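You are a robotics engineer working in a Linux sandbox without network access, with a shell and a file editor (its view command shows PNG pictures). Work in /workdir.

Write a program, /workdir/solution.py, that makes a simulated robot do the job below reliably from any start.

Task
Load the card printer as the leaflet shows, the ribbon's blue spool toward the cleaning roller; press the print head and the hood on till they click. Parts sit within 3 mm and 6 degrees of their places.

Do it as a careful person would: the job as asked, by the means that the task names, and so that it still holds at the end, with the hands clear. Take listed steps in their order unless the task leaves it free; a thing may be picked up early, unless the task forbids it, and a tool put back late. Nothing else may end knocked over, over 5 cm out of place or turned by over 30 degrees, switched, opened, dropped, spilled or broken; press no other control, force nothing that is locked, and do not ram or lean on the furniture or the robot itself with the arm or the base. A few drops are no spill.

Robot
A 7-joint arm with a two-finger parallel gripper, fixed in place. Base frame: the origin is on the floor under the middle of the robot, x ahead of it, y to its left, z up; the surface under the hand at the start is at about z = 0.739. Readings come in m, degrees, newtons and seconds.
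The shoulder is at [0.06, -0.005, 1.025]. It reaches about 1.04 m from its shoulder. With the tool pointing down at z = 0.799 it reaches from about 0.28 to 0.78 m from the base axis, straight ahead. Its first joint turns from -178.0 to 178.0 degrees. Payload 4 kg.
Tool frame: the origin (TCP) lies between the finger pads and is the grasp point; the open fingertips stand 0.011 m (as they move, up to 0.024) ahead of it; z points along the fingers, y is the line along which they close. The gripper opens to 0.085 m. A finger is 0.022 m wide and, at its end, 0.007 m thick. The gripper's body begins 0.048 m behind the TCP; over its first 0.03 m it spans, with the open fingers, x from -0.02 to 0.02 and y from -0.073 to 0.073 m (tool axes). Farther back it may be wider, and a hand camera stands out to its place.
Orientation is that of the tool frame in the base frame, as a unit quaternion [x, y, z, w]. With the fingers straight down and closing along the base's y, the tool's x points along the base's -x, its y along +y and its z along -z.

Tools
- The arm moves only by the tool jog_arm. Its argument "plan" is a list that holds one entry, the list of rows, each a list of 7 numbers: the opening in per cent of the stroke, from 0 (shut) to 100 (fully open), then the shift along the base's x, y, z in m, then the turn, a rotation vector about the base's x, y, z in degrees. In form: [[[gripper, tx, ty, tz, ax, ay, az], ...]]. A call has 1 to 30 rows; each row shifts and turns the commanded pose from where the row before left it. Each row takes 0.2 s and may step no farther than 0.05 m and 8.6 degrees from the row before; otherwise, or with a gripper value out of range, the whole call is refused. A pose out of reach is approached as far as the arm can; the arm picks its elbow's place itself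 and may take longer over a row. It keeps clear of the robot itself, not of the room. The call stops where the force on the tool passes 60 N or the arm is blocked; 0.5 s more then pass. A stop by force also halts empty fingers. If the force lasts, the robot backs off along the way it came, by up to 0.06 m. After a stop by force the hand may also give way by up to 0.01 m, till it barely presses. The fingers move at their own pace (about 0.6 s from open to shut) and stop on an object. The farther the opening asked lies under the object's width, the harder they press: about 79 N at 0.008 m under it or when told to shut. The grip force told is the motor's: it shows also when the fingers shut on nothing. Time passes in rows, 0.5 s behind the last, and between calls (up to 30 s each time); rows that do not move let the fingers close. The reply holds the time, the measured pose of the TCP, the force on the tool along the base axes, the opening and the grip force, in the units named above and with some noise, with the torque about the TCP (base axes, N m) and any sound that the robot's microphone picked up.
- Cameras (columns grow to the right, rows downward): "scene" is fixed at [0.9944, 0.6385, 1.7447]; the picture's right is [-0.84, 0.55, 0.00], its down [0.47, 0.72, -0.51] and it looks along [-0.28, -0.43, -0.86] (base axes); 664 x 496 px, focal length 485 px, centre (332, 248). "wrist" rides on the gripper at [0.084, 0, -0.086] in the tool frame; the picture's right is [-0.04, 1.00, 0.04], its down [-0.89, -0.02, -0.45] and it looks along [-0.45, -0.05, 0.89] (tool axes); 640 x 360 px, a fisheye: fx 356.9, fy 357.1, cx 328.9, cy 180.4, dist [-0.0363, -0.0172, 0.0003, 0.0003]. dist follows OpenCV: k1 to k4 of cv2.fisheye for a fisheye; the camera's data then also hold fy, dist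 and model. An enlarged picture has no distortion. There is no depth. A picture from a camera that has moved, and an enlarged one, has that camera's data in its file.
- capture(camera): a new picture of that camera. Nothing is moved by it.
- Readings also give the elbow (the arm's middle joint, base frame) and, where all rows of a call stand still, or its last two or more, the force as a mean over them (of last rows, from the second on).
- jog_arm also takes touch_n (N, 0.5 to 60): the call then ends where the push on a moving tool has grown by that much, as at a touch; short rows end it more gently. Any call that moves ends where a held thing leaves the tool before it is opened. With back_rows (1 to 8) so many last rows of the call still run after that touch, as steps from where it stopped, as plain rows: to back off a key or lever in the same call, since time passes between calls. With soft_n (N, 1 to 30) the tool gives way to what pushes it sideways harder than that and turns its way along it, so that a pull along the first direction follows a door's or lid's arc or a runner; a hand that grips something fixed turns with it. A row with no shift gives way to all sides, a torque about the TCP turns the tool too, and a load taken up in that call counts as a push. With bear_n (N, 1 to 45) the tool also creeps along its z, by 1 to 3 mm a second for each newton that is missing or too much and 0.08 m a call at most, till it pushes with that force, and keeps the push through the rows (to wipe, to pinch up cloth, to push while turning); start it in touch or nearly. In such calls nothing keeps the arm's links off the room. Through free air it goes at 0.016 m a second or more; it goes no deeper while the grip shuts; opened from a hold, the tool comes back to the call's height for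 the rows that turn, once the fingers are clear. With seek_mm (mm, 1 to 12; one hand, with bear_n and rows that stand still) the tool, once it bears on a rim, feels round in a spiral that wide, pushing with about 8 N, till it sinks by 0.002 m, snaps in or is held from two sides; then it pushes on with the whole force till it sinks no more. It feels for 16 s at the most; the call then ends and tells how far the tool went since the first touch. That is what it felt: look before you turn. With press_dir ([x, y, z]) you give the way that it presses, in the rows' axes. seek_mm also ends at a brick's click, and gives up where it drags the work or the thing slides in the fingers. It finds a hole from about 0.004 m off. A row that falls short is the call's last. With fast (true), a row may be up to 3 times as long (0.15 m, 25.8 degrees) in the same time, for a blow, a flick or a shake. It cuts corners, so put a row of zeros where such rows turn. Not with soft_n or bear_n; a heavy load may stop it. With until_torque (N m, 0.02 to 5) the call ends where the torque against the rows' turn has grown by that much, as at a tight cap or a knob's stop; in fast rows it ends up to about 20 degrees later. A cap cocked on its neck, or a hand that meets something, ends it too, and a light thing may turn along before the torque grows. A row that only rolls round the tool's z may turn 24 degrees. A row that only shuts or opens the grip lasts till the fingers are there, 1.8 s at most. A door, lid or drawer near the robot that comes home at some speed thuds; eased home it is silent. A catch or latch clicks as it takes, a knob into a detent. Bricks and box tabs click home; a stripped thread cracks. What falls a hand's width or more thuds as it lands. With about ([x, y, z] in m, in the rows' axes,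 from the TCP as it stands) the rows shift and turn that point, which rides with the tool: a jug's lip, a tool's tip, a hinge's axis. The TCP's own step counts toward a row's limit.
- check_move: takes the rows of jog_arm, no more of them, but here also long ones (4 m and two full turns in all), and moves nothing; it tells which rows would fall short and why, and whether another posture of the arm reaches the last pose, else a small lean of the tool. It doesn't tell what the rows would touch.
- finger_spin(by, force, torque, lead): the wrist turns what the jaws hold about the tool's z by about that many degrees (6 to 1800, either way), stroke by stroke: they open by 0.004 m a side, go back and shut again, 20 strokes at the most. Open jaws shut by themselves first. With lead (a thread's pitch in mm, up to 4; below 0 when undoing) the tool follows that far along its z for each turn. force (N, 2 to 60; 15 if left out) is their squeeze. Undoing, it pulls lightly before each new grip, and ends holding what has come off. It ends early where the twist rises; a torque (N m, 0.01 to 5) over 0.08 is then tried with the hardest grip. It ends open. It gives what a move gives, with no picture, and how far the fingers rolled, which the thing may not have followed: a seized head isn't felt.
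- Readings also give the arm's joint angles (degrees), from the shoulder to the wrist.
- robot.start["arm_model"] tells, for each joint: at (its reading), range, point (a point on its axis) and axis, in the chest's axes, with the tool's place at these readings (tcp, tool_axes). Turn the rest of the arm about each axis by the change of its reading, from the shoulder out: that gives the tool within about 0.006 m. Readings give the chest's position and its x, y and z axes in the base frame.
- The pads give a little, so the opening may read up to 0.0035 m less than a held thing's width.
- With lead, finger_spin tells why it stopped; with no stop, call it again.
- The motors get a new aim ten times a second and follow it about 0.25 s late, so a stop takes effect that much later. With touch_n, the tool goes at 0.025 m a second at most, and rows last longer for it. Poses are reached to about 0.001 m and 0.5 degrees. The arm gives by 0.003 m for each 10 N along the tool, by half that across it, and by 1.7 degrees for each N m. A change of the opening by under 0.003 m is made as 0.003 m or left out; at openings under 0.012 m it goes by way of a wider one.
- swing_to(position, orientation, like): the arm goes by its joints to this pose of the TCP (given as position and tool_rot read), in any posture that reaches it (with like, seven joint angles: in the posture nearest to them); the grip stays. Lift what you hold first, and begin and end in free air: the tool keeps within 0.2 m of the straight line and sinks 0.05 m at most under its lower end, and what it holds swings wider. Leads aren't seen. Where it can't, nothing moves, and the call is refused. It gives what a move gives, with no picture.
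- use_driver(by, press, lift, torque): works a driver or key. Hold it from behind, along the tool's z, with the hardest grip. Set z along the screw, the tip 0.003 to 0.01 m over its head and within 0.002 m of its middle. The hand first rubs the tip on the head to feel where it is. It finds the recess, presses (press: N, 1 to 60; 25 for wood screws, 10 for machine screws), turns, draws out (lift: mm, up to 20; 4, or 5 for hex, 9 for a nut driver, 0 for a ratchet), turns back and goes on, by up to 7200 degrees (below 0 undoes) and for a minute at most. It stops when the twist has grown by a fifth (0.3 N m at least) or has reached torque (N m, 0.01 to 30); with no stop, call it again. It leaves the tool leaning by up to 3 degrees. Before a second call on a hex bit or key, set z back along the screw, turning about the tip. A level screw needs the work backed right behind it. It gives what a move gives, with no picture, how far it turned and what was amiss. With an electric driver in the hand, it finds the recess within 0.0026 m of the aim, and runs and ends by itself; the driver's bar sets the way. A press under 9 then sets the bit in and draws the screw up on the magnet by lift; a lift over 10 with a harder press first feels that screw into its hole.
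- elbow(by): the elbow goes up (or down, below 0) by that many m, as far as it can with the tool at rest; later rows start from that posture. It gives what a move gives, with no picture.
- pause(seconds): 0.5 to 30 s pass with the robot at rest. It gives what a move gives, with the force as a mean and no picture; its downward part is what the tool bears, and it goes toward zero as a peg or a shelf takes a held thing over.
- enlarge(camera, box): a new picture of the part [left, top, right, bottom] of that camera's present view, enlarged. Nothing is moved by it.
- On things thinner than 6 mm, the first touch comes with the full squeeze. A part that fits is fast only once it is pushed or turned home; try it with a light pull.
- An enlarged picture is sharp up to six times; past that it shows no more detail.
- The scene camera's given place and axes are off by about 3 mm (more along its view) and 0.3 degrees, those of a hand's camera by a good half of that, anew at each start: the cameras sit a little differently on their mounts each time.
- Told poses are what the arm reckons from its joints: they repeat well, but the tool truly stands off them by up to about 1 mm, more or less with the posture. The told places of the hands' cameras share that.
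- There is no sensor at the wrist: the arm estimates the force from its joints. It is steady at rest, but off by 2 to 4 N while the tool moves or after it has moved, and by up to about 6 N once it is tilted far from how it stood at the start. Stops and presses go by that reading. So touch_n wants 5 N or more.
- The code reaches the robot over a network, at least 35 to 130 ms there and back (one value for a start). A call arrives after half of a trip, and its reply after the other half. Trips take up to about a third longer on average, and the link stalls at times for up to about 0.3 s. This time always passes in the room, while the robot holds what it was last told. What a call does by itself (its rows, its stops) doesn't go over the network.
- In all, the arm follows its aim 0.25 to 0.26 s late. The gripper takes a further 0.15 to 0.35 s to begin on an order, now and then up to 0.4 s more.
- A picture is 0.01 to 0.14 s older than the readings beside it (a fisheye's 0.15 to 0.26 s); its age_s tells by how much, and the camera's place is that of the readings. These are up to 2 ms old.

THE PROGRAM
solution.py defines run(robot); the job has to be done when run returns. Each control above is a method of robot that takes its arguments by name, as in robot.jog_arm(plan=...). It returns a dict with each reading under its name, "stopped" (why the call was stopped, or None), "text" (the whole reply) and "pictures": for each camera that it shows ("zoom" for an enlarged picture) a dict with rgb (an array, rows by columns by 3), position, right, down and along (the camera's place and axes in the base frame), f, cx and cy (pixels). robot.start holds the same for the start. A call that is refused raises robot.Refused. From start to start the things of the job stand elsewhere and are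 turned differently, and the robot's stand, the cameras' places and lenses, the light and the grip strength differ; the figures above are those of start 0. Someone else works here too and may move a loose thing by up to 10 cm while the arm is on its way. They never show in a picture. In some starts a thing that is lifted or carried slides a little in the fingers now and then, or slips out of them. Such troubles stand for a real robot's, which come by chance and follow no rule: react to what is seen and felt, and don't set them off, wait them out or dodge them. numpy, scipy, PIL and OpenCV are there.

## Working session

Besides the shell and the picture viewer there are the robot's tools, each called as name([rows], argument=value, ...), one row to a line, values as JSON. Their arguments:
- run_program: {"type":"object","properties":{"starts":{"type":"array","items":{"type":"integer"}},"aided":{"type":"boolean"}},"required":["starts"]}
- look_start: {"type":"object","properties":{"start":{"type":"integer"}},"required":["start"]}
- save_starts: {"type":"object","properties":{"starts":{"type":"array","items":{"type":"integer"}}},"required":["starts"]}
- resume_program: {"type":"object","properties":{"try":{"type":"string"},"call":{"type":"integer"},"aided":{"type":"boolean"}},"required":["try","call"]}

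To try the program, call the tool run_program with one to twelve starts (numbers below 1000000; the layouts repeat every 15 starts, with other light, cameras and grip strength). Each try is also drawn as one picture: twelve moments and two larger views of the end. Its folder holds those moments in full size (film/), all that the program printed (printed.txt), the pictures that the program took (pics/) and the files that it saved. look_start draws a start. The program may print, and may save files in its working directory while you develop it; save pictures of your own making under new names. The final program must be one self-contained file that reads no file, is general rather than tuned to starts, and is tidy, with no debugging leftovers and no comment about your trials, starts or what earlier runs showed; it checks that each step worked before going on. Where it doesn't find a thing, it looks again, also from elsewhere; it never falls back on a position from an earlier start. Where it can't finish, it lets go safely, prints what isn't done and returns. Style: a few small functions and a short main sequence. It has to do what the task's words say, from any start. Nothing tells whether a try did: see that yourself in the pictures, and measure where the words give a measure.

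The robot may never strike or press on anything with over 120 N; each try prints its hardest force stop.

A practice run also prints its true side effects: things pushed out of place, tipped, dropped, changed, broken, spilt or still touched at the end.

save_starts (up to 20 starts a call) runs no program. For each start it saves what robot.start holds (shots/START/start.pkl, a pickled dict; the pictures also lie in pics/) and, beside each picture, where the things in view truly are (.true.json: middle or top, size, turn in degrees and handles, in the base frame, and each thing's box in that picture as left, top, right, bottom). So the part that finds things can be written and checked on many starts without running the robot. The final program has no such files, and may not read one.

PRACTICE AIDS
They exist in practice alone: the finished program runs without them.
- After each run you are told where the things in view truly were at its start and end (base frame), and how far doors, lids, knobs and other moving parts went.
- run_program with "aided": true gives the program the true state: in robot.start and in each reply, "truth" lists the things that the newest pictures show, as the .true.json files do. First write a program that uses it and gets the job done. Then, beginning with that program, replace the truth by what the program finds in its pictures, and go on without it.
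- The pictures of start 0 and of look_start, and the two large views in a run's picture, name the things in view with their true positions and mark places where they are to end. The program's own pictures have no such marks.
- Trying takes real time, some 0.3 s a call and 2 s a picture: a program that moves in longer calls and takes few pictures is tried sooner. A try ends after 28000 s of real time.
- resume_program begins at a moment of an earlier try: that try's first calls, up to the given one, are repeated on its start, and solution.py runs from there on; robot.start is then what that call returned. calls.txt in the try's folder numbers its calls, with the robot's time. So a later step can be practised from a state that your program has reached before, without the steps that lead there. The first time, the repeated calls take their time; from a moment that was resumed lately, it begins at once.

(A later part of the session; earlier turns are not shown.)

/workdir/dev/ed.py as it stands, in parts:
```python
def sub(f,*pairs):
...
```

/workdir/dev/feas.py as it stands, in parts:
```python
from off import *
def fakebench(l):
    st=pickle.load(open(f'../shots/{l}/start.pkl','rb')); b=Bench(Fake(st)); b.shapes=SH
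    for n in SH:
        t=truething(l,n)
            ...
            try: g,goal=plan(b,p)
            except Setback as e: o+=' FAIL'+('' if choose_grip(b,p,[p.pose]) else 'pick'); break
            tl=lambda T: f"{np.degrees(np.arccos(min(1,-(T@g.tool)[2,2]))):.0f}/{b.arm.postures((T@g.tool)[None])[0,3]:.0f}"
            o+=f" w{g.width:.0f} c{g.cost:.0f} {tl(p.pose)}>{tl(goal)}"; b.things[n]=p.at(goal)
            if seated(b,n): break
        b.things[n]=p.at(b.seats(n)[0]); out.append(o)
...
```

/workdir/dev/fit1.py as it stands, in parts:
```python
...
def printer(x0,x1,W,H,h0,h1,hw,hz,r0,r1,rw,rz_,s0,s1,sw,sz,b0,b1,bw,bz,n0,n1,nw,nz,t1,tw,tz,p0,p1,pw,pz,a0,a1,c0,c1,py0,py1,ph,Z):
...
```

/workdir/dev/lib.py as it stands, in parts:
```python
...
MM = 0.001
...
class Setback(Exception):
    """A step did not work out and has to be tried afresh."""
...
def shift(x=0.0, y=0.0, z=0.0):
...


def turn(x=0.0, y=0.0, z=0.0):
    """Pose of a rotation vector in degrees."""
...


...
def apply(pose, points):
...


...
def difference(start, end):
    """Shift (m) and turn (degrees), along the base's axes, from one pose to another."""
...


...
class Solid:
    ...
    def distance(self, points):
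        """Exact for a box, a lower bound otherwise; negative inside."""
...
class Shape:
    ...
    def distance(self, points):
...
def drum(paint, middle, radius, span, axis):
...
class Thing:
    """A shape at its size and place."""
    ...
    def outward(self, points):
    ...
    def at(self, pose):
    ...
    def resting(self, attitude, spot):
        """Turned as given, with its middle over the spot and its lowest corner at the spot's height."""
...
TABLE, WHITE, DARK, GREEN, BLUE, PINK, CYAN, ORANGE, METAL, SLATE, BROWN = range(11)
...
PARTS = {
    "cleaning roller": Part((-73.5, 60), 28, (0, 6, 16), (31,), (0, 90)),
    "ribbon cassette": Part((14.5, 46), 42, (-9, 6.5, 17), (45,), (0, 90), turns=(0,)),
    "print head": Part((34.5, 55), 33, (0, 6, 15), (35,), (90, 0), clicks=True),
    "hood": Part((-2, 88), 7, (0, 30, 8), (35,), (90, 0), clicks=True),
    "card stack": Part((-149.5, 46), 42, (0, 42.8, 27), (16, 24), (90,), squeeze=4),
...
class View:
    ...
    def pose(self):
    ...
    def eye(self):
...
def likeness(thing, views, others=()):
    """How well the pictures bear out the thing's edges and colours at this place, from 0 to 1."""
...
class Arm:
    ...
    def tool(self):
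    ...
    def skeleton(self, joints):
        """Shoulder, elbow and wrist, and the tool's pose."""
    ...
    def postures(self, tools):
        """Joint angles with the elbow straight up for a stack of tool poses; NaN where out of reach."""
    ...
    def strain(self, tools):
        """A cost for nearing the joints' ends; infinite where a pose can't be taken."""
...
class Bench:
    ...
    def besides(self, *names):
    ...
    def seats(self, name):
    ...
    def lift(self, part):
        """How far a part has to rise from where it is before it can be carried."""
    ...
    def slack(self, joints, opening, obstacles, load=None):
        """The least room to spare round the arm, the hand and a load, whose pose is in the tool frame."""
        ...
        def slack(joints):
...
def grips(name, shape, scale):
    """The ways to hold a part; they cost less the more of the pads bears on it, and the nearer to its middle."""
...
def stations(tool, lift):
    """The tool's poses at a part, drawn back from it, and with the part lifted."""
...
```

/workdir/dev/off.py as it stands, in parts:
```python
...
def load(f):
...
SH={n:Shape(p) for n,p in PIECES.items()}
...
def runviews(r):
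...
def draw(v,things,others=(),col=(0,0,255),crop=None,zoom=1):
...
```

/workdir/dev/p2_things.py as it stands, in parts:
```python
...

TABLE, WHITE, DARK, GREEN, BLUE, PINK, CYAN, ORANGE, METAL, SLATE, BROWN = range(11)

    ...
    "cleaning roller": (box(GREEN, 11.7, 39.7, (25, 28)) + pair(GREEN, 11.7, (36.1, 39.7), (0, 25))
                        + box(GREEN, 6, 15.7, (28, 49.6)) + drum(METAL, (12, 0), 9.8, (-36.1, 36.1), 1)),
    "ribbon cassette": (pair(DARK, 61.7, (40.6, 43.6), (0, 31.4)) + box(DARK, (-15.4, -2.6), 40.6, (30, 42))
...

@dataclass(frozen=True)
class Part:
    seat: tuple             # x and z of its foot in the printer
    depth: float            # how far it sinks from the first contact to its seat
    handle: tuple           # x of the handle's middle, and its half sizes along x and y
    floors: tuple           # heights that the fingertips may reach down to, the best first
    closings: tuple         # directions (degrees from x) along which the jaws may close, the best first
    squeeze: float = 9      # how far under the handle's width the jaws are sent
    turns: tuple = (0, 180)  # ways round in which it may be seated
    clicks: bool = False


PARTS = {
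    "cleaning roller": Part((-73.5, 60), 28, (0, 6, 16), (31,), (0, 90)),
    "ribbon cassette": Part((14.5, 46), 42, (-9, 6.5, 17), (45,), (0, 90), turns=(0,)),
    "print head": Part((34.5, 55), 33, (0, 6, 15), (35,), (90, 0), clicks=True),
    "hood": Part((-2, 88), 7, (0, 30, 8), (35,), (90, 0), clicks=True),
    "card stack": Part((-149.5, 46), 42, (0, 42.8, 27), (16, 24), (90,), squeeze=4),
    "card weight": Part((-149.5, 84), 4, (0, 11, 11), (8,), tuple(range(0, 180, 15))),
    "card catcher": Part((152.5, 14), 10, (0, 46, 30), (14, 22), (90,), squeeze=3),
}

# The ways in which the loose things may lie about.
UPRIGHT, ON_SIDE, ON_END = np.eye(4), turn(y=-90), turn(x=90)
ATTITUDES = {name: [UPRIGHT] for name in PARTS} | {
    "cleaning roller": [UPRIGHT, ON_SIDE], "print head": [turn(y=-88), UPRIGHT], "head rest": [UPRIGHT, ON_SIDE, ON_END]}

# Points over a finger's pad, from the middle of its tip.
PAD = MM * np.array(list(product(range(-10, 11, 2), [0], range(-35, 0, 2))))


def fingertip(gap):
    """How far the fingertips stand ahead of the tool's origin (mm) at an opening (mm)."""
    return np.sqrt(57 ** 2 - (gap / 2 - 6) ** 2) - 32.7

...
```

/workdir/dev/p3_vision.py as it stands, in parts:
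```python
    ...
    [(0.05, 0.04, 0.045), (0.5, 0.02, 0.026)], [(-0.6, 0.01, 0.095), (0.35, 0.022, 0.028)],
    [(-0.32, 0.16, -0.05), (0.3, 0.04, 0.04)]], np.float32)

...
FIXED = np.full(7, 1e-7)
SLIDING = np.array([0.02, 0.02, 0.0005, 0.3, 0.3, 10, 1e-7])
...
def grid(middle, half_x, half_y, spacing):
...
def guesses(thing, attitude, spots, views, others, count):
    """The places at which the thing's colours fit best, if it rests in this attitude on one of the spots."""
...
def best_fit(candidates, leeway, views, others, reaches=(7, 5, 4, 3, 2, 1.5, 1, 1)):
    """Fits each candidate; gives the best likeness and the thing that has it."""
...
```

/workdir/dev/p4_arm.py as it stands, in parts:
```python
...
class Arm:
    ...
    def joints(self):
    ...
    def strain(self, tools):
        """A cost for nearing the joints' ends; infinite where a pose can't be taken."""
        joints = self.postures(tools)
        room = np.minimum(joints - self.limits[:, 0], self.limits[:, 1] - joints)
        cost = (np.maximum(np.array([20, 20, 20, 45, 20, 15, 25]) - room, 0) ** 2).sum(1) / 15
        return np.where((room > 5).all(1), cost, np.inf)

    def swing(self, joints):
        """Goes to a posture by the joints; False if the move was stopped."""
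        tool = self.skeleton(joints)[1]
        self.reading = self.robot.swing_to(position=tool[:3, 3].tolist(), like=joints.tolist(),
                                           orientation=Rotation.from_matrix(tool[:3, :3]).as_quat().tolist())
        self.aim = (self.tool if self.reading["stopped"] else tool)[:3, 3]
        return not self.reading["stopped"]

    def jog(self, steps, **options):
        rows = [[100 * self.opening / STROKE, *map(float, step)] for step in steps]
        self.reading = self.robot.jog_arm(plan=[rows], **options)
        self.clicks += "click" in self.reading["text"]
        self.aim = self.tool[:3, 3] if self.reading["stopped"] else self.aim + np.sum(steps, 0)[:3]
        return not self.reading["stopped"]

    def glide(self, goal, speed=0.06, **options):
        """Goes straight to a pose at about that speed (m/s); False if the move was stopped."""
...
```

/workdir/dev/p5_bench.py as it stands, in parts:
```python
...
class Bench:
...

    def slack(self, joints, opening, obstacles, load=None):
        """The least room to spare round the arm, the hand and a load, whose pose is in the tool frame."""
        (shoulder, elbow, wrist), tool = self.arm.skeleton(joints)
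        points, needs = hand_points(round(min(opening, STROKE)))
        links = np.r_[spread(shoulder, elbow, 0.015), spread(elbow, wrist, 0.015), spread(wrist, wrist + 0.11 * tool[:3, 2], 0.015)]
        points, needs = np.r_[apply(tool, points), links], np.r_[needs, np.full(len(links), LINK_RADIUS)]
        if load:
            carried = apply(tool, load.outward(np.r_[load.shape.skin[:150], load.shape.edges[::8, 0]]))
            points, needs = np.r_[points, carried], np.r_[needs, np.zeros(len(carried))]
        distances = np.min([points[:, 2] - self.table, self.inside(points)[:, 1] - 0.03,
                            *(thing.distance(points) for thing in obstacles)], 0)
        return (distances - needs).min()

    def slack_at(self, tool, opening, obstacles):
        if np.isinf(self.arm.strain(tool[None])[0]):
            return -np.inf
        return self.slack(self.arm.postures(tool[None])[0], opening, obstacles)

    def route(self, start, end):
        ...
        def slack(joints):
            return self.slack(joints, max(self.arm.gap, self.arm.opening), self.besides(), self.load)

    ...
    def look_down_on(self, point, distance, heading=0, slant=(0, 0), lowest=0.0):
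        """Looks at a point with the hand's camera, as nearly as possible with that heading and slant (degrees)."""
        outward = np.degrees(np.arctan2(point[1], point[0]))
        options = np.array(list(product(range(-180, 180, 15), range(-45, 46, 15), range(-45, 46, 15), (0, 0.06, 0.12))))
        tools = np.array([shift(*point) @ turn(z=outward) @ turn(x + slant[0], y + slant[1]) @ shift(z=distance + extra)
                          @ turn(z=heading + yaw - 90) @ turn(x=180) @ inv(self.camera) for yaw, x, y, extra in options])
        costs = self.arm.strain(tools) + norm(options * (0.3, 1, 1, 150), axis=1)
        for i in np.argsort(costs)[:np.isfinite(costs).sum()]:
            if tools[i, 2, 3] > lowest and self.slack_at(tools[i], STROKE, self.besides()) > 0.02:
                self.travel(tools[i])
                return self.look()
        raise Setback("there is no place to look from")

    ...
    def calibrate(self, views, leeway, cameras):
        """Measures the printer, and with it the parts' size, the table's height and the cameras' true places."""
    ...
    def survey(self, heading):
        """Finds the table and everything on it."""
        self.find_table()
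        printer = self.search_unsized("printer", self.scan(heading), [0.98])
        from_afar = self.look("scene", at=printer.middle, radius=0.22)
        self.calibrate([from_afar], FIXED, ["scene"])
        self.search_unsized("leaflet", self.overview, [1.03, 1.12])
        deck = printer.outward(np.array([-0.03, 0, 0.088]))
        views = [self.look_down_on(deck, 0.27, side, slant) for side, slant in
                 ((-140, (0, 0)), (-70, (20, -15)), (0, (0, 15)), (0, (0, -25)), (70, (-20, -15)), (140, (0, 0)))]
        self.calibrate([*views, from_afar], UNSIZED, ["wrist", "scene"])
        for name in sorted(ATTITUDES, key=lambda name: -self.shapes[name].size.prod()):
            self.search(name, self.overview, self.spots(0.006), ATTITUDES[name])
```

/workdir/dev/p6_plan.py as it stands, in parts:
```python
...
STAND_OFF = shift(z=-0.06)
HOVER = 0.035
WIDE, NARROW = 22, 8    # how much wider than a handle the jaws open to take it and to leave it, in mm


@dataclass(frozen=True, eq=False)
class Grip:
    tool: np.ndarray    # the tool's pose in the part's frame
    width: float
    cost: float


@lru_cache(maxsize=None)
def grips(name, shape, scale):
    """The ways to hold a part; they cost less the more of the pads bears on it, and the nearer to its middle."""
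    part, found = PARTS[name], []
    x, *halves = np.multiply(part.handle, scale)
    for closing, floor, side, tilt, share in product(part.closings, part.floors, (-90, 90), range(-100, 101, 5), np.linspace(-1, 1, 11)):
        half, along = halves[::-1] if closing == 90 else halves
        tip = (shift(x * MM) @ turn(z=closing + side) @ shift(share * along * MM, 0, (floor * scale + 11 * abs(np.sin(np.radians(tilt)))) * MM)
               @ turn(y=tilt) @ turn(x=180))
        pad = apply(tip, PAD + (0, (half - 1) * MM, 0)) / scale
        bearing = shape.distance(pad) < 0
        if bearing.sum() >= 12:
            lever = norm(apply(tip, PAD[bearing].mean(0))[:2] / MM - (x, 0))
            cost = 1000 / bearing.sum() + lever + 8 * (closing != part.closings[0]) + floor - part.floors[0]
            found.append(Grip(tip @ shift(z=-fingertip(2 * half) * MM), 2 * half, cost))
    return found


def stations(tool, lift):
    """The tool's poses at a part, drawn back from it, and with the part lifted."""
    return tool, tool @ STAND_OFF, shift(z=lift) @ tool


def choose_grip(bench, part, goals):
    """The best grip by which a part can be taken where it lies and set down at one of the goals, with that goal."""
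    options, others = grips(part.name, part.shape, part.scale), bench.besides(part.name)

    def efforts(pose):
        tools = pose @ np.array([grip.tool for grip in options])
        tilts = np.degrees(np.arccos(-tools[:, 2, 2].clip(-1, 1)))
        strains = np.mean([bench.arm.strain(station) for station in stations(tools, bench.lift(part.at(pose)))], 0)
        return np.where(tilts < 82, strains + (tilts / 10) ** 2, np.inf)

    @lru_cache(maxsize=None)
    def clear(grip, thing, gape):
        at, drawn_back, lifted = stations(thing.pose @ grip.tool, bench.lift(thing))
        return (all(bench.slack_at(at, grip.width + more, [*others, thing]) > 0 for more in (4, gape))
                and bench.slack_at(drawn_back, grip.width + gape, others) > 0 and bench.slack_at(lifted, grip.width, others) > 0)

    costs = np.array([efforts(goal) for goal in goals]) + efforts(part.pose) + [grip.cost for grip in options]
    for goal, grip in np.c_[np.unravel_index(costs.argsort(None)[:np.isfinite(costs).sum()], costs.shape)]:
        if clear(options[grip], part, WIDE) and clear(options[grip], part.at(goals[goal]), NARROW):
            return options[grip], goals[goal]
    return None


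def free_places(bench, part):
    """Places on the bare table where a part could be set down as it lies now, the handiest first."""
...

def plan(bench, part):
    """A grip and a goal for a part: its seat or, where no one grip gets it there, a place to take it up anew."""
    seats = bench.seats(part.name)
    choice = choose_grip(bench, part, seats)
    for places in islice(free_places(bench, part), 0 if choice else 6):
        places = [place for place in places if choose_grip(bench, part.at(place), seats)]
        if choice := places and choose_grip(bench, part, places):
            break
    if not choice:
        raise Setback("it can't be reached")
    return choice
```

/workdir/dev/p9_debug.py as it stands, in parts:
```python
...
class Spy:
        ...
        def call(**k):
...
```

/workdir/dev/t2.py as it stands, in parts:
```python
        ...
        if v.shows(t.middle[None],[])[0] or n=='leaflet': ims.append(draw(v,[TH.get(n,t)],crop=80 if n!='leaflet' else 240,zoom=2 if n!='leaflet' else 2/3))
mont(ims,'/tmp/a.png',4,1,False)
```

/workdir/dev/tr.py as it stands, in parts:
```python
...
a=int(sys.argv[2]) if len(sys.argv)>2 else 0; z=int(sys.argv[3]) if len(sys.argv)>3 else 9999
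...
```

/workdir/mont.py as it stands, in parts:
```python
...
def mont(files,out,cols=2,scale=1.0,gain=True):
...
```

```bash
cd /workdir/dev && python3 tr.py 011_start12 48 80; python3 - <<'E'
import pickle,numpy as np
d=pickle.load(open('../runs/011_start3/log.pkl','rb'))
print(d['calls'][48][2]['text']); print(np.round(d['calls'][49][1]['like'],1), d['calls'][48][2].keys())
E
cat > vw.py <<'E'
"""vw.py run call [call...]: overlays of the fits made after those calls"""
from off import *
s,d,V=runviews(sys.argv[1]); ims=[]
import os
Z=int(os.environ.get('Z',400))
for v in V: v.mount=d['mounts'][v.camera]
for c,nm,p0,p1,sc,vs,oth in d['fits']:
    if str(c) in sys.argv[2:] and os.environ.get('N','') in nm:
        t=Thing(nm,SH[nm],p1,d['things']['printer'][1]); O=[Thing(n,SH[n],*x) for n,x in oth.items()]
        for i in vs:
            v=V[i]; crop=int(np.clip(1.6*t.radius*v.focal/norm(t.middle-v.eye),40,v.size.min()//2))
            im=draw(v,[t]+[o for o in O if o.name=='printer'],O,crop=crop,zoom=Z/2/crop); cv2.putText(im,f'{c} {nm} {sc:.2f}/{likeness(t,[v],O):.2f}',(3,14),0,.45,(0,255,255),1); ims.append(im)
mont(ims,'/tmp/a.png',min(len(ims),1280//Z),1,False)
E
Z=620 python3 vw.py 011_start12 63
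```

```text
   fit cleaning roller [15, 16, 17, 18] 0.42 [-0.0 0.1 -0.0] [0.0 0.0 -1.4]
   48 PLAN cleaning roller w30 c27 tilt 0>0 goal [ 0.61 -0.06 0.81]
49 settle<set_jaws [0.0 0.0 0.0] g52 [552.2 -404.1 1160.4] F[1.8 -2.2 0.3] gap52.3/0 
50 swing<travel<pick  [601.8 -137.3 992.7] F[0.4 -2.4 1.0] gap51.9/0 
51 swing<travel<pick  [462.7 78.1 861.6] F[-0.9 -2.2 -0.2] gap51.9/0 
52 settle<travel [0.0 0.0 0.0] g52 [462.9 78.0 861.5] F[-0.9 -2.1 -0.2] gap52.3/0 
   fit cleaning roller [19] 0.57 [0.8 -0.1 -0.0] [0.0 0.0 1.3]
54 glide<pick [1.2 -1.2 -59.8] g52 [463.6 77.5 801.3] F[0.1 -1.4 0.8] gap51.9/0 
   fit cleaning roller [20] 0.60 [0.3 -0.1 -0.2] [-0.0 0.0 -0.4]
56 glide<pick [0.8 -0.7 0.2] g52 [464.8 76.6 801.5] F[0.8 -2.9 1.3] gap51.9/0 
57 settle<set_jaws [0.0 0.0 0.0] g21 [464.8 76.6 801.5] F[1.0 -3.0 1.3] gap30.0/22 
58 glide<rise [0.0 0.0 35.0] g21 [465.0 76.5 837.0] F[0.4 -2.3 -0.3] gap30.0/22 
59 swing<travel<put  [494.2 82.7 927.5] F[0.1 -1.8 -0.3] gap30.0/21 
60 swing<travel<put  [616.0 -56.5 920.4] F[0.2 -1.4 0.5] gap30.0/21 
61 settle<travel [0.0 0.0 0.0] g21 [616.0 -56.0 920.8] F[0.1 -1.4 -0.3] gap30.0/21 
   fit cleaning roller [21, 22] 0.29 [0.3 -0.2 -0.8] [-1.2 0.1 0.2]
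t: 133.1
position: [0.7126, -0.2932, 0.9088]
tool_rot: [0.775, 0.623, -0.039, 0.102]
wrist_force: [0.4, 0.1, -1.5]
torque: [0.06, 0.02, -0.22]
finger_gap: 0.0324
gripper_force: 51.2
joint angles: [-20.7, 58.8, -2.4, 37.1, 12.3, 76.7, 95.1]
elbow: [0.3949, -0.132, 1.243]
chest position: [-0.0002, -0.0, 1.025]
chest axes: [[1.0, 0.0, 0.0], [0.0, 1.0, 0.0], [0.0, 0.0, 1.0]]
[-14.4  42.3   0.   55.7  -9.1  80.7 -63.3] dict_keys(['stopped', 'text', 't', 'position', 'tool_rot', 'wrist_force', 'torque', 'finger_gap', 'gripper_force', 'joint angles', 'elbow', 'chest position', 'chest axes'])
```

View /tmp/a.png

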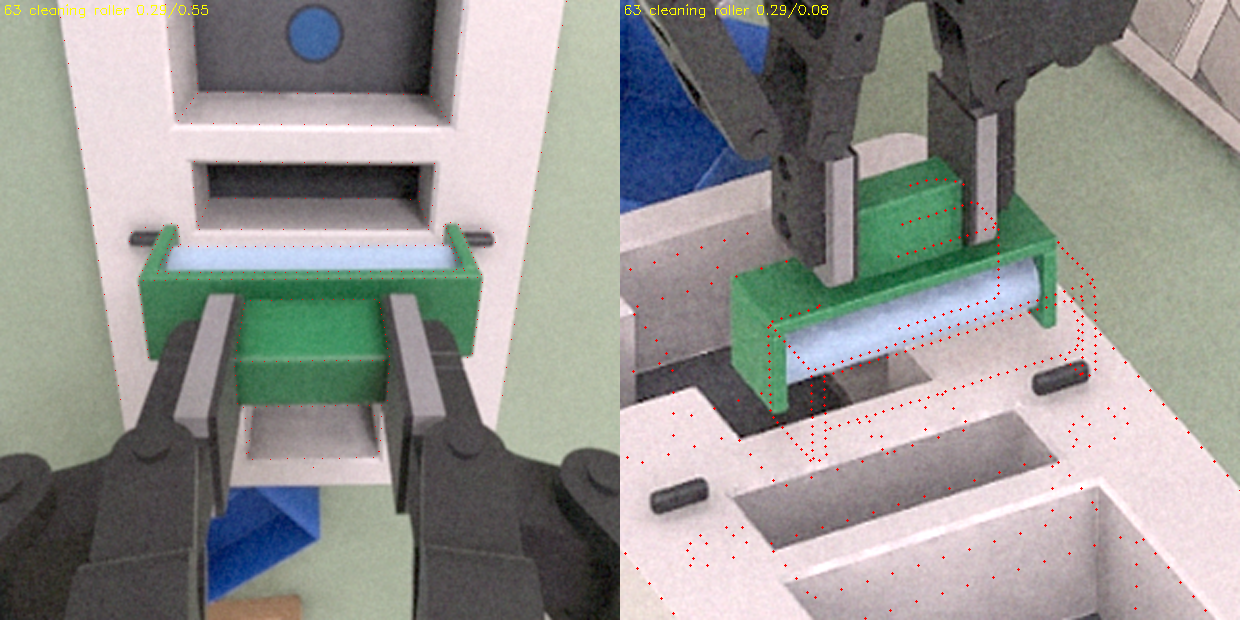

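```bash
cd /workdir/dev && cat > t2.py <<'E'
from off import *
ims=[]
for r in ('011_start12','011_start3'):
    s,d,V=runviews(r); M=d['mounts']['scene']; print(r,difference(np.eye(4),M))
    P=Thing('printer',SH['printer'],*d['things']['printer']); L=Thing('leaflet',SH['leaflet'],*d['things']['leaflet'])
    v=V[6]; ims.append(draw(v,[P,L])); v.mount=M; ims.append(draw(v,[P,L]))
mont(ims,'/tmp/a.png',2,.8,False)
E
python3 t2.py
```

```text
011_start12 (array([ 0.0016, -0.0004,  0.0023]), array([0.07  , 0.0577, 0.4317]))
011_start3 (array([-0.0005, -0.0002,  0.0045]), array([ 0.2999, -0.0261, -0.2949]))
```

View /tmp/a.png

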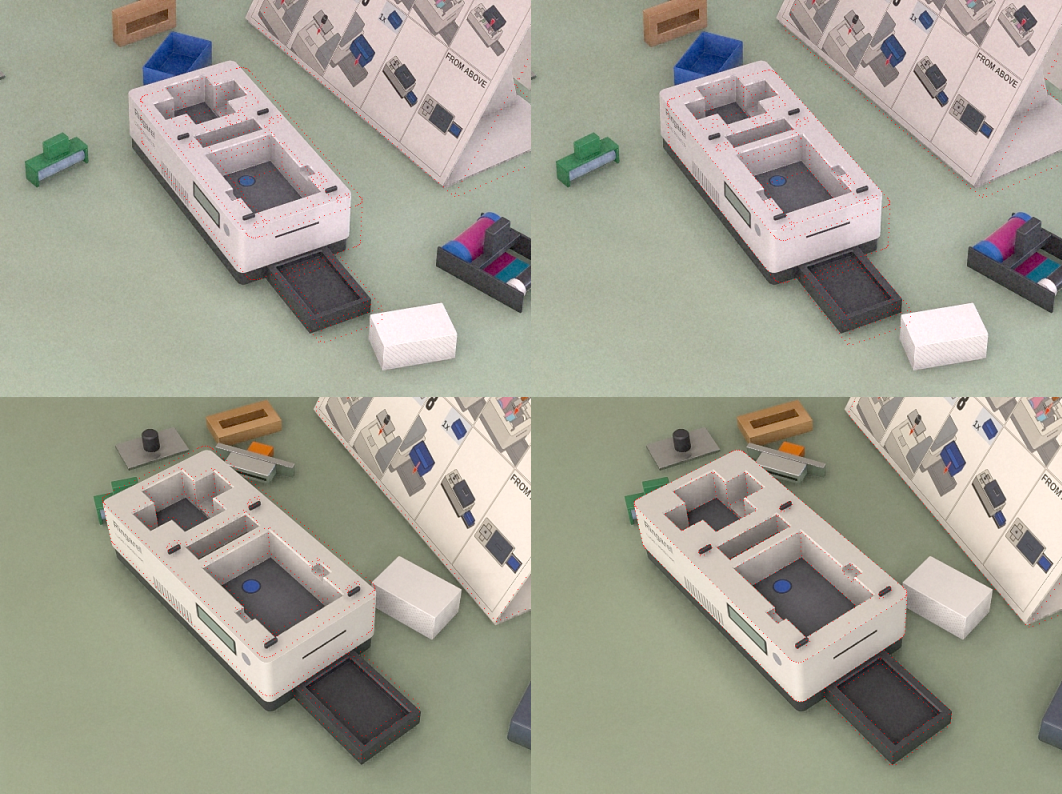

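```bash
cd /workdir/dev && cat > t3.py <<'E'
from feas import *
ims=[]
for l in range(15):
    b=fakebench(l); o=[]
    for n in PARTS:
        for tag,T in (('',b.things[n].pose),('SEAT',b.seats(n)[0])):
            c=apply(T,np.array([PARTS[n].handle[0],0,PARTS[n].floors[0]+10])*MM)-b.arm.shoulder; r=norm(c[:2]); h=np.degrees(np.arctan2(c[1],c[0]))
            ax=T[:3,2] if abs(T[2,2])<.5 else T[:3,0]
            if r>.72: o.append(f"{n[-6:]}{tag} r{r:.3f} yaw{(np.degrees(np.arctan2(ax[1],ax[0]))-h+180)%360-180:.0f}")
    print(l,' | '.join(o))
    if l in (1,2,6,8,9,10,11,13,14):
        im=np.full((330,520,3),255,np.uint8); px=lambda p:np.c_[(0.95-p[:,1])*310,(1.05-p[:,0])*310].astype(np.int32)
        for n,t in b.things.items():
            for so in t.shape.solids: cv2.polylines(im,[cv2.convexHull(px(t.outward(so.corners)))],True,{ORANGE:(0,128,255),BLUE:(255,0,0),GREEN:(0,160,0),BROWN:(30,60,130)}.get(so.paint,(90,90,90)))
        cv2.circle(im,tuple(px(b.arm.shoulder[None])[0].tolist()),int(.73*310),(0,0,255)); cv2.putText(im,str(l),(5,20),0,.7,(0,0,0)); ims.append(im)
mont(ims,'/tmp/a.png',3,1,False)
E
python3 t3.py
```

```text
0 ssette r0.887 yaw161 | weight r0.830 yaw169
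1 ssette r0.725 yaw-92 | atcher r0.839 yaw85
2 ssette r0.739 yaw112 | weight r0.805 yaw83
3 ssette r0.764 yaw-18
4 weight r0.737 yaw-74 | atcher r0.734 yaw29
5 hood r0.734 yaw-79 | atcherSEAT r0.738 yaw36
6 ssette r0.846 yaw-109 |  stack r0.735 yaw-61 | weight r0.726 yaw7
7 ssette r0.867 yaw178
8 ssette r0.801 yaw173 | t head r0.740 yaw5
9 ssette r0.895 yaw133
10 ssette r0.991 yaw32 | weight r0.879 yaw-175 | atcherSEAT r0.816 yaw34
11 ssette r0.979 yaw-87 | weight r0.778 yaw177 | atcherSEAT r0.761 yaw47
12 ssette r0.800 yaw-50 | t head r0.749 yaw164
13 t head r0.738 yaw-64 | weight r0.727 yaw112
14 ssette r0.723 yaw-71 |  stackSEAT r0.735 yaw140 | weightSEAT r0.735 yaw140
```

View /tmp/a.png

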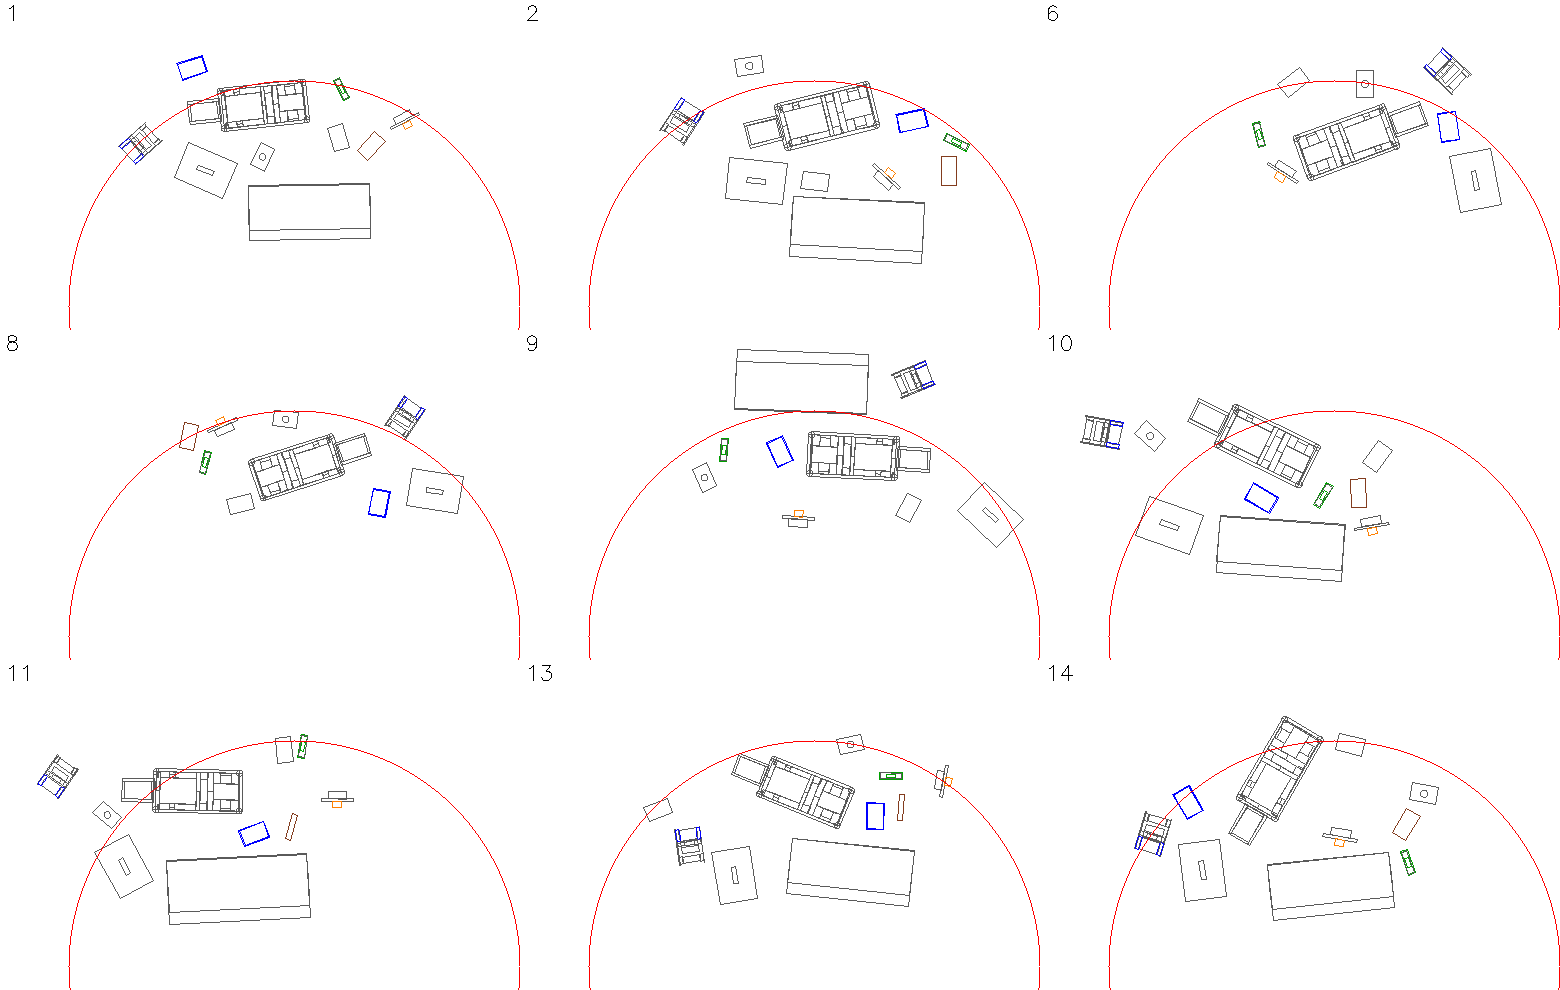

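```bash
cd /workdir/dev && cat > t3.py <<'E'
from feas import *
from collections import Counter
def why(b,tool,op,obs):
    if np.isinf(b.arm.strain(tool[None])[0]): return 'reach'
    J=b.arm.postures(tool[None])[0]
    r=[(b.slack(J,op,[]),'table')]+[(b.slack(J,op,[o])+1e-9,o.name) for o in obs]
    s,n=min(r); return f'{n}{s*1e3:.1f} fk{(b.arm.skeleton(J)[1][:3,3]-tool[:3,3])*1e3}' if s<=0 else 'ok'
for l,n in ((9,'print head'),(1,'ribbon cassette'),(11,'card stack')):
    b=fakebench(l); p=b.things[n]; G=sorted(grips(n,p.shape,p.scale),key=lambda g:g.cost+50*(p.pose@g.tool)[2,2])
    print(l,n,[why(b,p.pose@g.tool,g.width+4,b.besides()) for g in G[:200:40]])
E
python3 t3.py
```

```text
9 print head ['print head-0.7 fk[-0.1919  1.357  -0.0016]', 'print head-0.3 fk[-0.1909  1.3568 -0.0023]', 'reach', 'reach', 'reach']
1 ribbon cassette ['reach', 'ribbon cassette-0.8 fk[-1.1079  1.1624  0.013 ]', 'ribbon cassette-0.8 fk[-1.1069  1.1616  0.0129]', 'reach', 'ribbon cassette-0.8 fk[-1.1067  1.1623  0.007 ]']
11 card stack ['card stack-0.6 fk[-0.0748  1.6964 -0.0172]', 'card stack-0.5 fk[-0.0592  1.667  -0.0064]', 'card stack-0.6 fk[-0.0715  1.6943 -0.0163]', 'card stack-0.6 fk[-0.0771  1.6806 -0.0175]', 'card stack-0.6 fk[-0.0688  1.7012 -0.0165]']
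```

```bash
cd /workdir/dev && python3 - <<'E'
from ed import sub
sub('p2_things.py',('@dataclass(frozen=True)\nclass Part:','# The ways in which'),'''@dataclass(frozen=True)
class Handle:
    middle: tuple           # x and y of an upright piece that the jaws can close on
    halves: tuple           # its half sizes along x and y
    floors: tuple           # heights that the fingertips may reach down to
    closings: range         # directions (degrees from x) along which the jaws may close
    squeeze: float = 12     # how far under its width the jaws are sent
    cost: float = 0


@dataclass(frozen=True)
class Part:
    seat: tuple             # x and z of its foot in the printer
    depth: float            # how far it sinks from the first contact to its seat
    handles: list
    turns: tuple = (0, 180)  # ways round in which it may be seated
    leans: tuple = (0,)     # angles about its x from which it settles into its seat by itself
    clicks: bool = False


ANY_WAY, ALONG_X, ALONG_Y = range(0, 180, 15), [0], [90]
PARTS = {
    "cleaning roller": Part((-73.5, 60), 28, [Handle((0, 0), (6, 15.7), (31,), ANY_WAY)]),
    "ribbon cassette": Part((14.5, 46), 42, [Handle((-9, 0), (6.4, 16.6), (45,), ANY_WAY)], turns=(0,)),
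    "print head": Part((34.5, 55), 33, [Handle((0, 0), (5.7, 14.8), (35,), ALONG_X + ALONG_Y)], clicks=True),
    "hood": Part((-2, 88), 7, [Handle((0, 0), (29.5, 7.8), (35,), ALONG_X + ALONG_Y)], clicks=True),
    "card stack": Part((-149.5, 46), 42, [Handle((0, 0), (42.6, 26.8), (16, 22), ALONG_Y, squeeze=5)]),
    "card weight": Part((-149.5, 84), 4, [Handle((0, 0), (11, 11), (8,), ANY_WAY)]),
    "card catcher": Part((152.5, 14), 10, [Handle((0, 0), (45.7, 29.7), (14, 22), ALONG_Y, squeeze=4),
                                           *(Handle((x, 0), (1.1, 20), (16,), ALONG_X, cost=60) for x in (-44.6, 44.6))],
                         leans=(0, -9, 9)),
}

''','drum(METAL, (12, 0), 9.8','drum(PALE, (12, 0), 9.8','SLATE, BROWN = range(11)','SLATE, BROWN, PALE = range(12)')
sub('p3_vision.py','(0.3, 0.04, 0.04)]], np.float32)','(0.3, 0.04, 0.04)], [(-0.15, -0.03, 0.11), (0.45, 0.04, 0.045)]], np.float32)')
sub('p6_plan.py',('@dataclass(frozen=True, eq=False)\nclass Grip','def stations'),'''@dataclass(frozen=True, eq=False)
class Grip:
    tool: np.ndarray    # the tool's pose in the part's frame
    width: float
    squeeze: float
    skew: float         # by how much the closing jaws may turn the part
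    cost: float


def handle_grips(handle, closing, shape, scale):
    """Grips cost less the more of the pads bears on the handle, and the nearer to its middle."""
    middle = shift(*np.multiply(handle.middle, scale * MM))
    rim = shape.corners[shape.corners[:, 2] > shape.size[2] - MM, :2] / MM - handle.middle
    rim = np.clip(rim, np.negative(handle.halves), handle.halves) * scale
    half, along = abs(rim @ turn(z=closing)[:2, :2]).max(0)
    skew = (closing + 45) % 90 - 45 if np.ptp(handle.halves) else 0
    for floor, tilt, share in product(handle.floors, range(-115, 116, 5), np.linspace(-1, 1, 11)):
        height = floor * scale + 11 * abs(np.sin(np.radians(tilt)))
        tip = middle @ turn(z=closing - 90) @ shift(share * along * MM, 0, height * MM) @ turn(y=tilt) @ turn(x=180)
        bearing = [shape.distance(apply(tip, PAD + (0, side * (half - 1) * MM, 0)) / scale) < 0 for side in (-1, 1)]
        bite = np.sum(bearing, 1).min()
        if bite >= 8:
            lever = norm(apply(inv(middle) @ tip, PAD[np.any(bearing, 0)].mean(0))[:2]) / MM
            cost = handle.cost + 1000 / bite + lever + abs(skew)
            for flip in (0, 180):
                yield Grip(tip @ turn(z=flip) @ shift(z=-fingertip(2 * half) * MM), 2 * half, handle.squeeze, skew, cost)


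@lru_cache(maxsize=None)
def grips(name, shape, scale):
    return [grip for handle in PARTS[name].handles for closing in handle.closings
            for grip in handle_grips(handle, closing, shape, scale)]


''',
'(tilts / 10) ** 2','(tilts / 8) ** 2',
'''def choose_grip(bench, part, goals):''','''def choose_grip(bench, part, goals, exact, limit=np.inf):''',
'''    options, others = grips(part.name, part.shape, part.scale), bench.besides(part.name)
''','''    options = [grip for grip in grips(part.name, part.shape, part.scale) if not (exact and grip.skew)]
    others = bench.besides(part.name)
''','np.isfinite(costs).sum()]','(costs < limit).sum()]',
('def plan(',None),'''def plan(bench, part):
    """A grip and a goal for a part: its seat or, where no good grip gets it there, a place to take it up anew."""
    for limit, leans in ((EASY, [0]), (2 * EASY, [0]), (np.inf, PARTS[part.name].leans)):
        seats = [part.resting(seat @ turn(x=lean), seat[:3, 3]).pose if lean else seat
                 for seat in bench.seats(part.name) for lean in leans]
        if choice := choose_grip(bench, part, seats, True, limit):
            return choice
        for places in islice(free_places(bench, part), 4):
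            places = [place for place in places if choose_grip(bench, part.at(place), seats, True, 0.8 * limit)]
            if choice := places and choose_grip(bench, part, places, False):
                return choice
    raise Setback("it can't be reached")


''','HOVER = 0.035\n','HOVER = 0.035\nEASY = 140              # the cost of a plan above which a detour is looked for\n')
sub('p5_bench.py','''    def slack(self, joints, opening, obstacles, load=None):''','''    def slack(self, joints, tool, opening, obstacles, load=None):''',
'(shoulder, elbow, wrist), tool = self.arm.skeleton(joints)','shoulder, elbow, wrist = self.arm.skeleton(joints)[0]',
'self.arm.postures(tool[None])[0], opening, obstacles)','self.arm.postures(tool[None])[0], tool, opening, obstacles)',
'self.slack(joints, max(','self.slack(joints, self.arm.skeleton(joints)[1], max(',
'''        self.calibrate([from_afar], FIXED, ["scene"])
''','''        spots = grid(printer.pose[:3, 3], 0.04, 0.04, 0.004)
        seen = best_fit([printer, *guesses(printer, printer.pose, spots, [from_afar], [], 3)], SLIDING, [from_afar], [])[1]
        from_afar.mount = inv(from_afar.told) @ printer.pose @ inv(seen.pose) @ from_afar.pose
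        self.calibrate([from_afar], FIXED, ["scene"])
''')
sub('p4_arm.py','[20, 20, 20, 45, 20, 15, 25]) - room, 0) ** 2).sum(1) / 15','[20, 20, 20, 38, 20, 15, 25]) - room, 0) ** 2).sum(1) / 8',
'(room > 5).all(1)','(room > [5, 5, 5, 10, 5, 4, 8]).all(1)',
('    def swing(self','    def jog(self'),'''    def swing(self, joints):
        """Goes to a posture by the joints, in smaller steps if that is refused; False if the move was stopped."""
        tool = self.skeleton(joints)[1]
        try:
            self.reading = self.robot.swing_to(position=tool[:3, 3].tolist(), like=joints.tolist(),
                                               orientation=Rotation.from_matrix(tool[:3, :3]).as_quat().tolist())
        except self.robot.Refused:
            if norm(joints - self.joints) < 25:
                return self.glide(tool)
            return all(self.swing(posture) for posture in np.linspace(self.joints, joints, 3)[1:])
        self.aim = (self.tool if self.reading["stopped"] else tool)[:3, 3]
        return not self.reading["stopped"]

''')
E
./build.sh; python3 lint.py; sed -i 's/choose_grip(b,p,\[p.pose\])/choose_grip(b,p,[p.pose],False)/; s/c{g.cost:.0f} /c{g.cost:.0f}{"SKEW"*bool(g.skew)} /; s/if seated(b,n): break/if norm(goal[:3,3]-b.seats(n)[0][:3,3])<.01: break/' feas.py
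export OMP_NUM_THREADS=1 OPENBLAS_NUM_THREADS=1; (timeout 570 python3 feas.py  0 1 2 3 4 5 6 7 > /tmp/f1 2>&1 &  timeout 570 python3 feas.py 8 9 12 13 14 11 10 > /tmp/f2 2>&1; wait); cat /tmp/f1 /tmp/f2
```

```text
1125 ../solution.py
unused globals: ['json', 'time']
unused methods: []
0 6s roller w32 c16 0/53>0/53 | ssette w34 c18 40/39>40/54 | t head w30 c17 2/107>2/84 w30 c28 38/111>50/46 | hood w16 c8 0/77>0/53 |  stack w55 c8 0/101>0/48 | weight w22 c28 25/38>25/68 | atcher w60 c10 5/42>5/56
1 67s roller w11 c13 10/44>10/67 | ssette w12 c12 10/47>10/95 w31 c17 0/83>0/47 | t head FAIL | hood w15 c9 0/88>0/44 |  stack w50 c9 0/80>0/50 | weight w21 c25 0/96>0/48 | atcher w2 c73 25/31>25/75
2 5s roller w12 c12 10/40>10/74 | ssette w13 c11 10/40>10/81 | t head w30 c23 28/56>60/67 | hood w16 c8 0/105>0/63 |  stack w55 c8 0/114>0/52 | weight w23 c26 20/36>20/78 | atcher w61 c8 0/45>0/73
3 9s roller w32 c19 10/38>10/72 | ssette w34 c16 15/39>15/68 | t head w30 c28 48/91>40/78 | hood w16 c8 0/110>0/71 |  stack w54 c20 10/116>10/89 w54 c8 0/83>0/61 | weight w22 c22 0/41>0/58 | atcher w60 c8 0/41>0/80
4 5s roller w12 c11 5/71>5/71 | ssette w13 c9 0/54>0/76 | t head w29 c32 43/109>45/49 | hood w15 c8 0/105>0/74 |  stack w53 c16 15/106>15/77 | weight w22 c27 10/42>10/90 | atcher w59 c11 10/42>10/59
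5 72s roller w11 c12 5/41>5/79 | ssette w12 c9 0/82>0/58 | t head FAIL | hood w56 c14 10/42>10/69 |  stack w51 c10 5/77>5/82 | weight w21 c22 0/104>0/84 | atcher w57 c17 10/65>10/38
6 4s roller w12 c9 0/68>0/85 | ssette w13 c11 30/36>30/108 | t head w30 c17 2/103>2/85 w30 c26 63/47>25/47 | hood w16 c8 0/67>0/75 |  stack w55 c12 15/36>15/96 | weight w23 c25 10/45>10/96 | atcher w61 c8 0/40>0/55
7 5s roller w12 c10 0/82>0/73 | ssette w33 c19 30/33>30/83 | t head w30 c29 38/57>50/80 | hood w16 c8 0/83>0/76 |  stack w54 c8 0/112>0/66 | weight w22 c22 0/50>0/64 | atcher w60 c8 0/53>0/85
8 7s roller w11 c10 0/61>0/82 | ssette w31 c20 20/37>20/63 | t head w28 c43 7/36>7/81 w28 c35 58/90>30/46 | hood w15 c9 0/53>0/75 |  stack w50 c9 0/103>0/88 | weight w20 c25 0/36>0/87 | atcher w55 c9 0/92>0/60
9 8s roller w11 c10 0/47>0/69 | ssette w12 c21 55/22>55/74 w12 c9 0/81>0/65 | t head w28 c21 3/111>3/84 w28 c30 63/56>25/45 | hood w15 c10 5/40>5/65 |  stack w51 c9 0/92>0/72 | weight w21 c22 0/64>0/70 | atcher w57 c9 0/69>0/53
12 5s roller w11 c10 0/112>0/78 | ssette w12 c13 25/33>25/107 | t head w28 c37 43/87>45/53 | hood w15 c9 0/48>0/74 |  stack w50 c10 5/49>5/78 | weight w21 c25 0/96>0/77 | atcher w55 c9 0/58>0/70
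13 19s roller w11 c10 0/50>0/79 | ssette w12 c9 0/78>0/70 | t head w28 c36 7/21>7/82 w28 c33 63/77>25/37 | hood w15 c10 5/111>5/73 |  stack w50 c12 10/38>10/89 | weight w21 c29 10/46>10/94 | atcher w56 c9 0/90>0/48
14 6s roller w32 c18 5/107>5/50 | ssette w13 c11 10/46>10/46 | t head w30 c17 2/113>2/85 w30 c28 38/51>50/98 | hood w16 c8 0/88>0/56 |  stack w54 c12 15/31>15/46 | weight w22 c27 10/76>10/40 | atcher w60 c10 5/43>5/89
11 71s roller w11 c12 5/43>5/64 | ssette w12 c21 55/32>55/71 w12 c11 5/79>5/52 | t head FAIL | hood w15 c10 5/67>5/48 |  stack w50 c10 5/48>5/64 | weight w21 c30 15/37>15/74 | atcher w56 c20 15/103>15/31
10 308s roller w12 c9 0/103>0/56 | ssette w36 c74SKEW 65/26>65/77 w13 c11 10/44>10/47 | t head FAIL | hood w16 c9 5/47>5/41 |  stack w55 c8 0/71>0/73 | weight w22 c28 35/38>35/96 | atcher w61 c51 25/110>26/27
```

```bash
cd /workdir/dev && cat > t3.py <<'E'
from feas import *
from collections import Counter
def why(b,tool,op,obs):
    J=b.arm.postures(tool[None])[0]
    if np.isinf(b.arm.strain(tool[None])[0]): return 'reach' if np.isnan(J).any() else 'q%d'%(1+np.argmin(np.minimum(J-b.arm.limits[:,0],b.arm.limits[:,1]-J)))
    r=[(b.slack(J,tool,op,[]),'table')]+[(b.slack(J,tool,op,[o])+1e-9,o.name) for o in obs]
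    s,n=min(r); return f'{n}' if s<=0 else 'ok'
if __name__=='__main__':
 for l,n in ((1,'print head'),(10,'print head')):
    b=fakebench(l); p=b.things[n]
    for m in list(PARTS)[:2]: b.things[m]=b.things[m].at(b.seats(m)[0])
    G=[g for g in grips(n,p.shape,p.scale) if g.width>20]
    for tilt in (25,45,65):
      for flip in (-1,1):
        g2=[g for g in G if abs(np.degrees(np.arctan2(-g.tool[0,2],-g.tool[2,2]))-tilt)<1 and g.tool[1,1]*flip>0]
        print(l,tilt,flip,len(g2),*[dict(Counter(why(b,T@g.tool,g.width+4,b.besides(n)+[p.at(T)]) for g in g2)) for T in [p.pose]+b.seats(n)], [b.arm.postures((T@g2[0].tool)[None])[0].round() for T in b.seats(n)])
E
python3 t3.py
```

```text
1 25 -1 11 {'table': 8, 'ok': 3} {'ok': 11} {'ok': 7, 'ribbon cassette': 4} [array([27., 68.,  0., 30., 23., 91., 68.]), array([  4.,  59.,   0.,  51., -26.,  73., -80.])]
1 25 1 11 {'table': 11} {'ok': 11} {'ok': 7, 'ribbon cassette': 4} [array([  27.,   68.,    0.,   30.,   23.,   91., -112.]), array([  4.,  59.,   0.,  51., -26.,  73., 100.])]
1 45 -1 11 {'table': 5, 'ok': 6} {'reach': 11} {'ribbon cassette': 11} [array([  34.,   nan,   nan,   nan,  -62., -135.,   -0.]), array([ -4.,  65.,   0.,  50., -45.,  79., -65.])]
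1 45 1 11 {'table': 5, 'ok': 6} {'reach': 11} {'ribbon cassette': 11} [array([  34.,   nan,   nan,   nan,  -62., -135.,  180.]), array([ -4.,  65.,   0.,  50., -45.,  79., 115.])]
1 65 -1 9 {'table': 2, 'ok': 7} {'reach': 9} {'printer': 9} [array([  38.,   nan,   nan,   nan,  -58., -115.,   -0.]), array([-10.,  76.,   0.,  44., -61.,  90., -57.])]
1 65 1 9 {'table': 2, 'ok': 7} {'reach': 9} {'cleaning roller': 6, 'ribbon cassette': 3} [array([  38.,   nan,   nan,   nan,  -58., -115., -180.]), array([-10.,  76.,   0.,  44., -61.,  90., 123.])]
10 25 -1 11 {'q4': 11} {'reach': 11} {'ok': 7, 'ribbon cassette': 4} [array([  30.,   nan,   nan,   nan,  -34., -155.,   -0.]), array([  17.,   54.,    0.,   63.,  -25.,   49., -119.])]
10 25 1 11 {'q4': 11} {'reach': 11} {'ok': 7, 'ribbon cassette': 4} [array([  30.,   nan,   nan,   nan,  -34., -155.,  180.]), array([ 17.,  54.,   0.,  63., -25.,  49.,  61.])]
10 45 -1 11 {'q4': 11} {'reach': 11} {'ribbon cassette': 11} [array([  34.,   nan,   nan,   nan,  -30., -135.,   -0.]), array([  9.,  52.,   0.,  81., -68.,  39., -73.])]
10 45 1 11 {'q4': 11} {'reach': 11} {'ribbon cassette': 11} [array([  34.,   nan,   nan,   nan,  -30., -135.,  180.]), array([  9.,  52.,   0.,  81., -68.,  39., 107.])]
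10 65 -1 10 {'q4': 10} {'reach': 10} {'printer': 10} [array([  36.,   nan,   nan,   nan,  -28., -115.,   -0.]), array([  3.,  59.,   0.,  89.,  79., -54., 145.])]
10 65 1 10 {'q7': 10} {'reach': 10} {'cleaning roller': 10} [array([  36.,   nan,   nan,   nan,  -28., -115., -180.]), array([  3.,  59.,   0.,  89.,  79., -54., -35.])]
```

```bash
cd /workdir/dev && cat > t4.py <<'E'
from t3 import *
for l,n in ((1,'print head'),):
    b=fakebench(l); p=b.things[n]
    for m in list(PARTS)[:2]: b.things[m]=b.things[m].at(b.seats(m)[0])
    G=[g for g in grips(n,p.shape,p.scale) if g.width>20]
    for tilt in (20,25,30,35):
      for flip in (-1,1):
        g2=[g for g in G if abs(np.degrees(np.arctan2(-g.tool[0,2],-g.tool[2,2]))-tilt)<1 and g.tool[1,1]*flip>0]
        print(tilt,flip,[' '.join(''.join(why(b,S,g.width+w,b.besides(n))[0] for S,w in zip((T@g.tool,*stations(T@g.tool,b.lift(p.at(T)))),(4,ga,ga,0))) for g in g2[::2]) for T,ga in zip([p.pose]+b.seats(n),(22,8,8))])
E
python3 t4.py
```

```text
20 -1 ['ttoo ttoo ttoo ttoo ttoo ttoo', 'oooo oooo oooo oooo oooo oooo', 'oooo oooo oooo oooo rooo rooo']
20 1 ['tttt tttt tttt tttt tttt tttt', 'oooo oooo oooo oooo oooo oooo', 'oooo oooo oooo oooo rooo rooo']
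25 -1 ['ttoo ttoo ttoo ttoo oooo oooo', 'oooo oooo ooqo ooqo ooqo ooqo', 'oooo oooo oooo oooo rooo rooo']
25 1 ['tttt tttt tttt tttt tttt tttt', 'oooo oooo ooqo ooqo ooqo ooqo', 'oooo oooo oooo oooo rooo rooo']
30 -1 ['ttoo ttoo ttoo tooo oooo oooo', 'ooro oorq oorq oorq oorq oorq', 'oooo oooo rooo rooo rooo rooo']
30 1 ['tttt tttt tttt ttto ttto ttoo', 'ooro oorq oorq oorq oorq oorq', 'oooo oooo rooo rooo rooo rooo']
35 -1 ['ttoo ttoo ttoo tooo oooo oooo', 'oorr oorr oorr oorr oorr oorr', 'oooo oooo rooo rooo rooo rooo']
35 1 ['ttoo ttoo ttoo ttoo ttoo ttoo', 'oorr oorr oorr oorr oorr oorr', 'oooo oooo rooo rooo rooo rooo']
```

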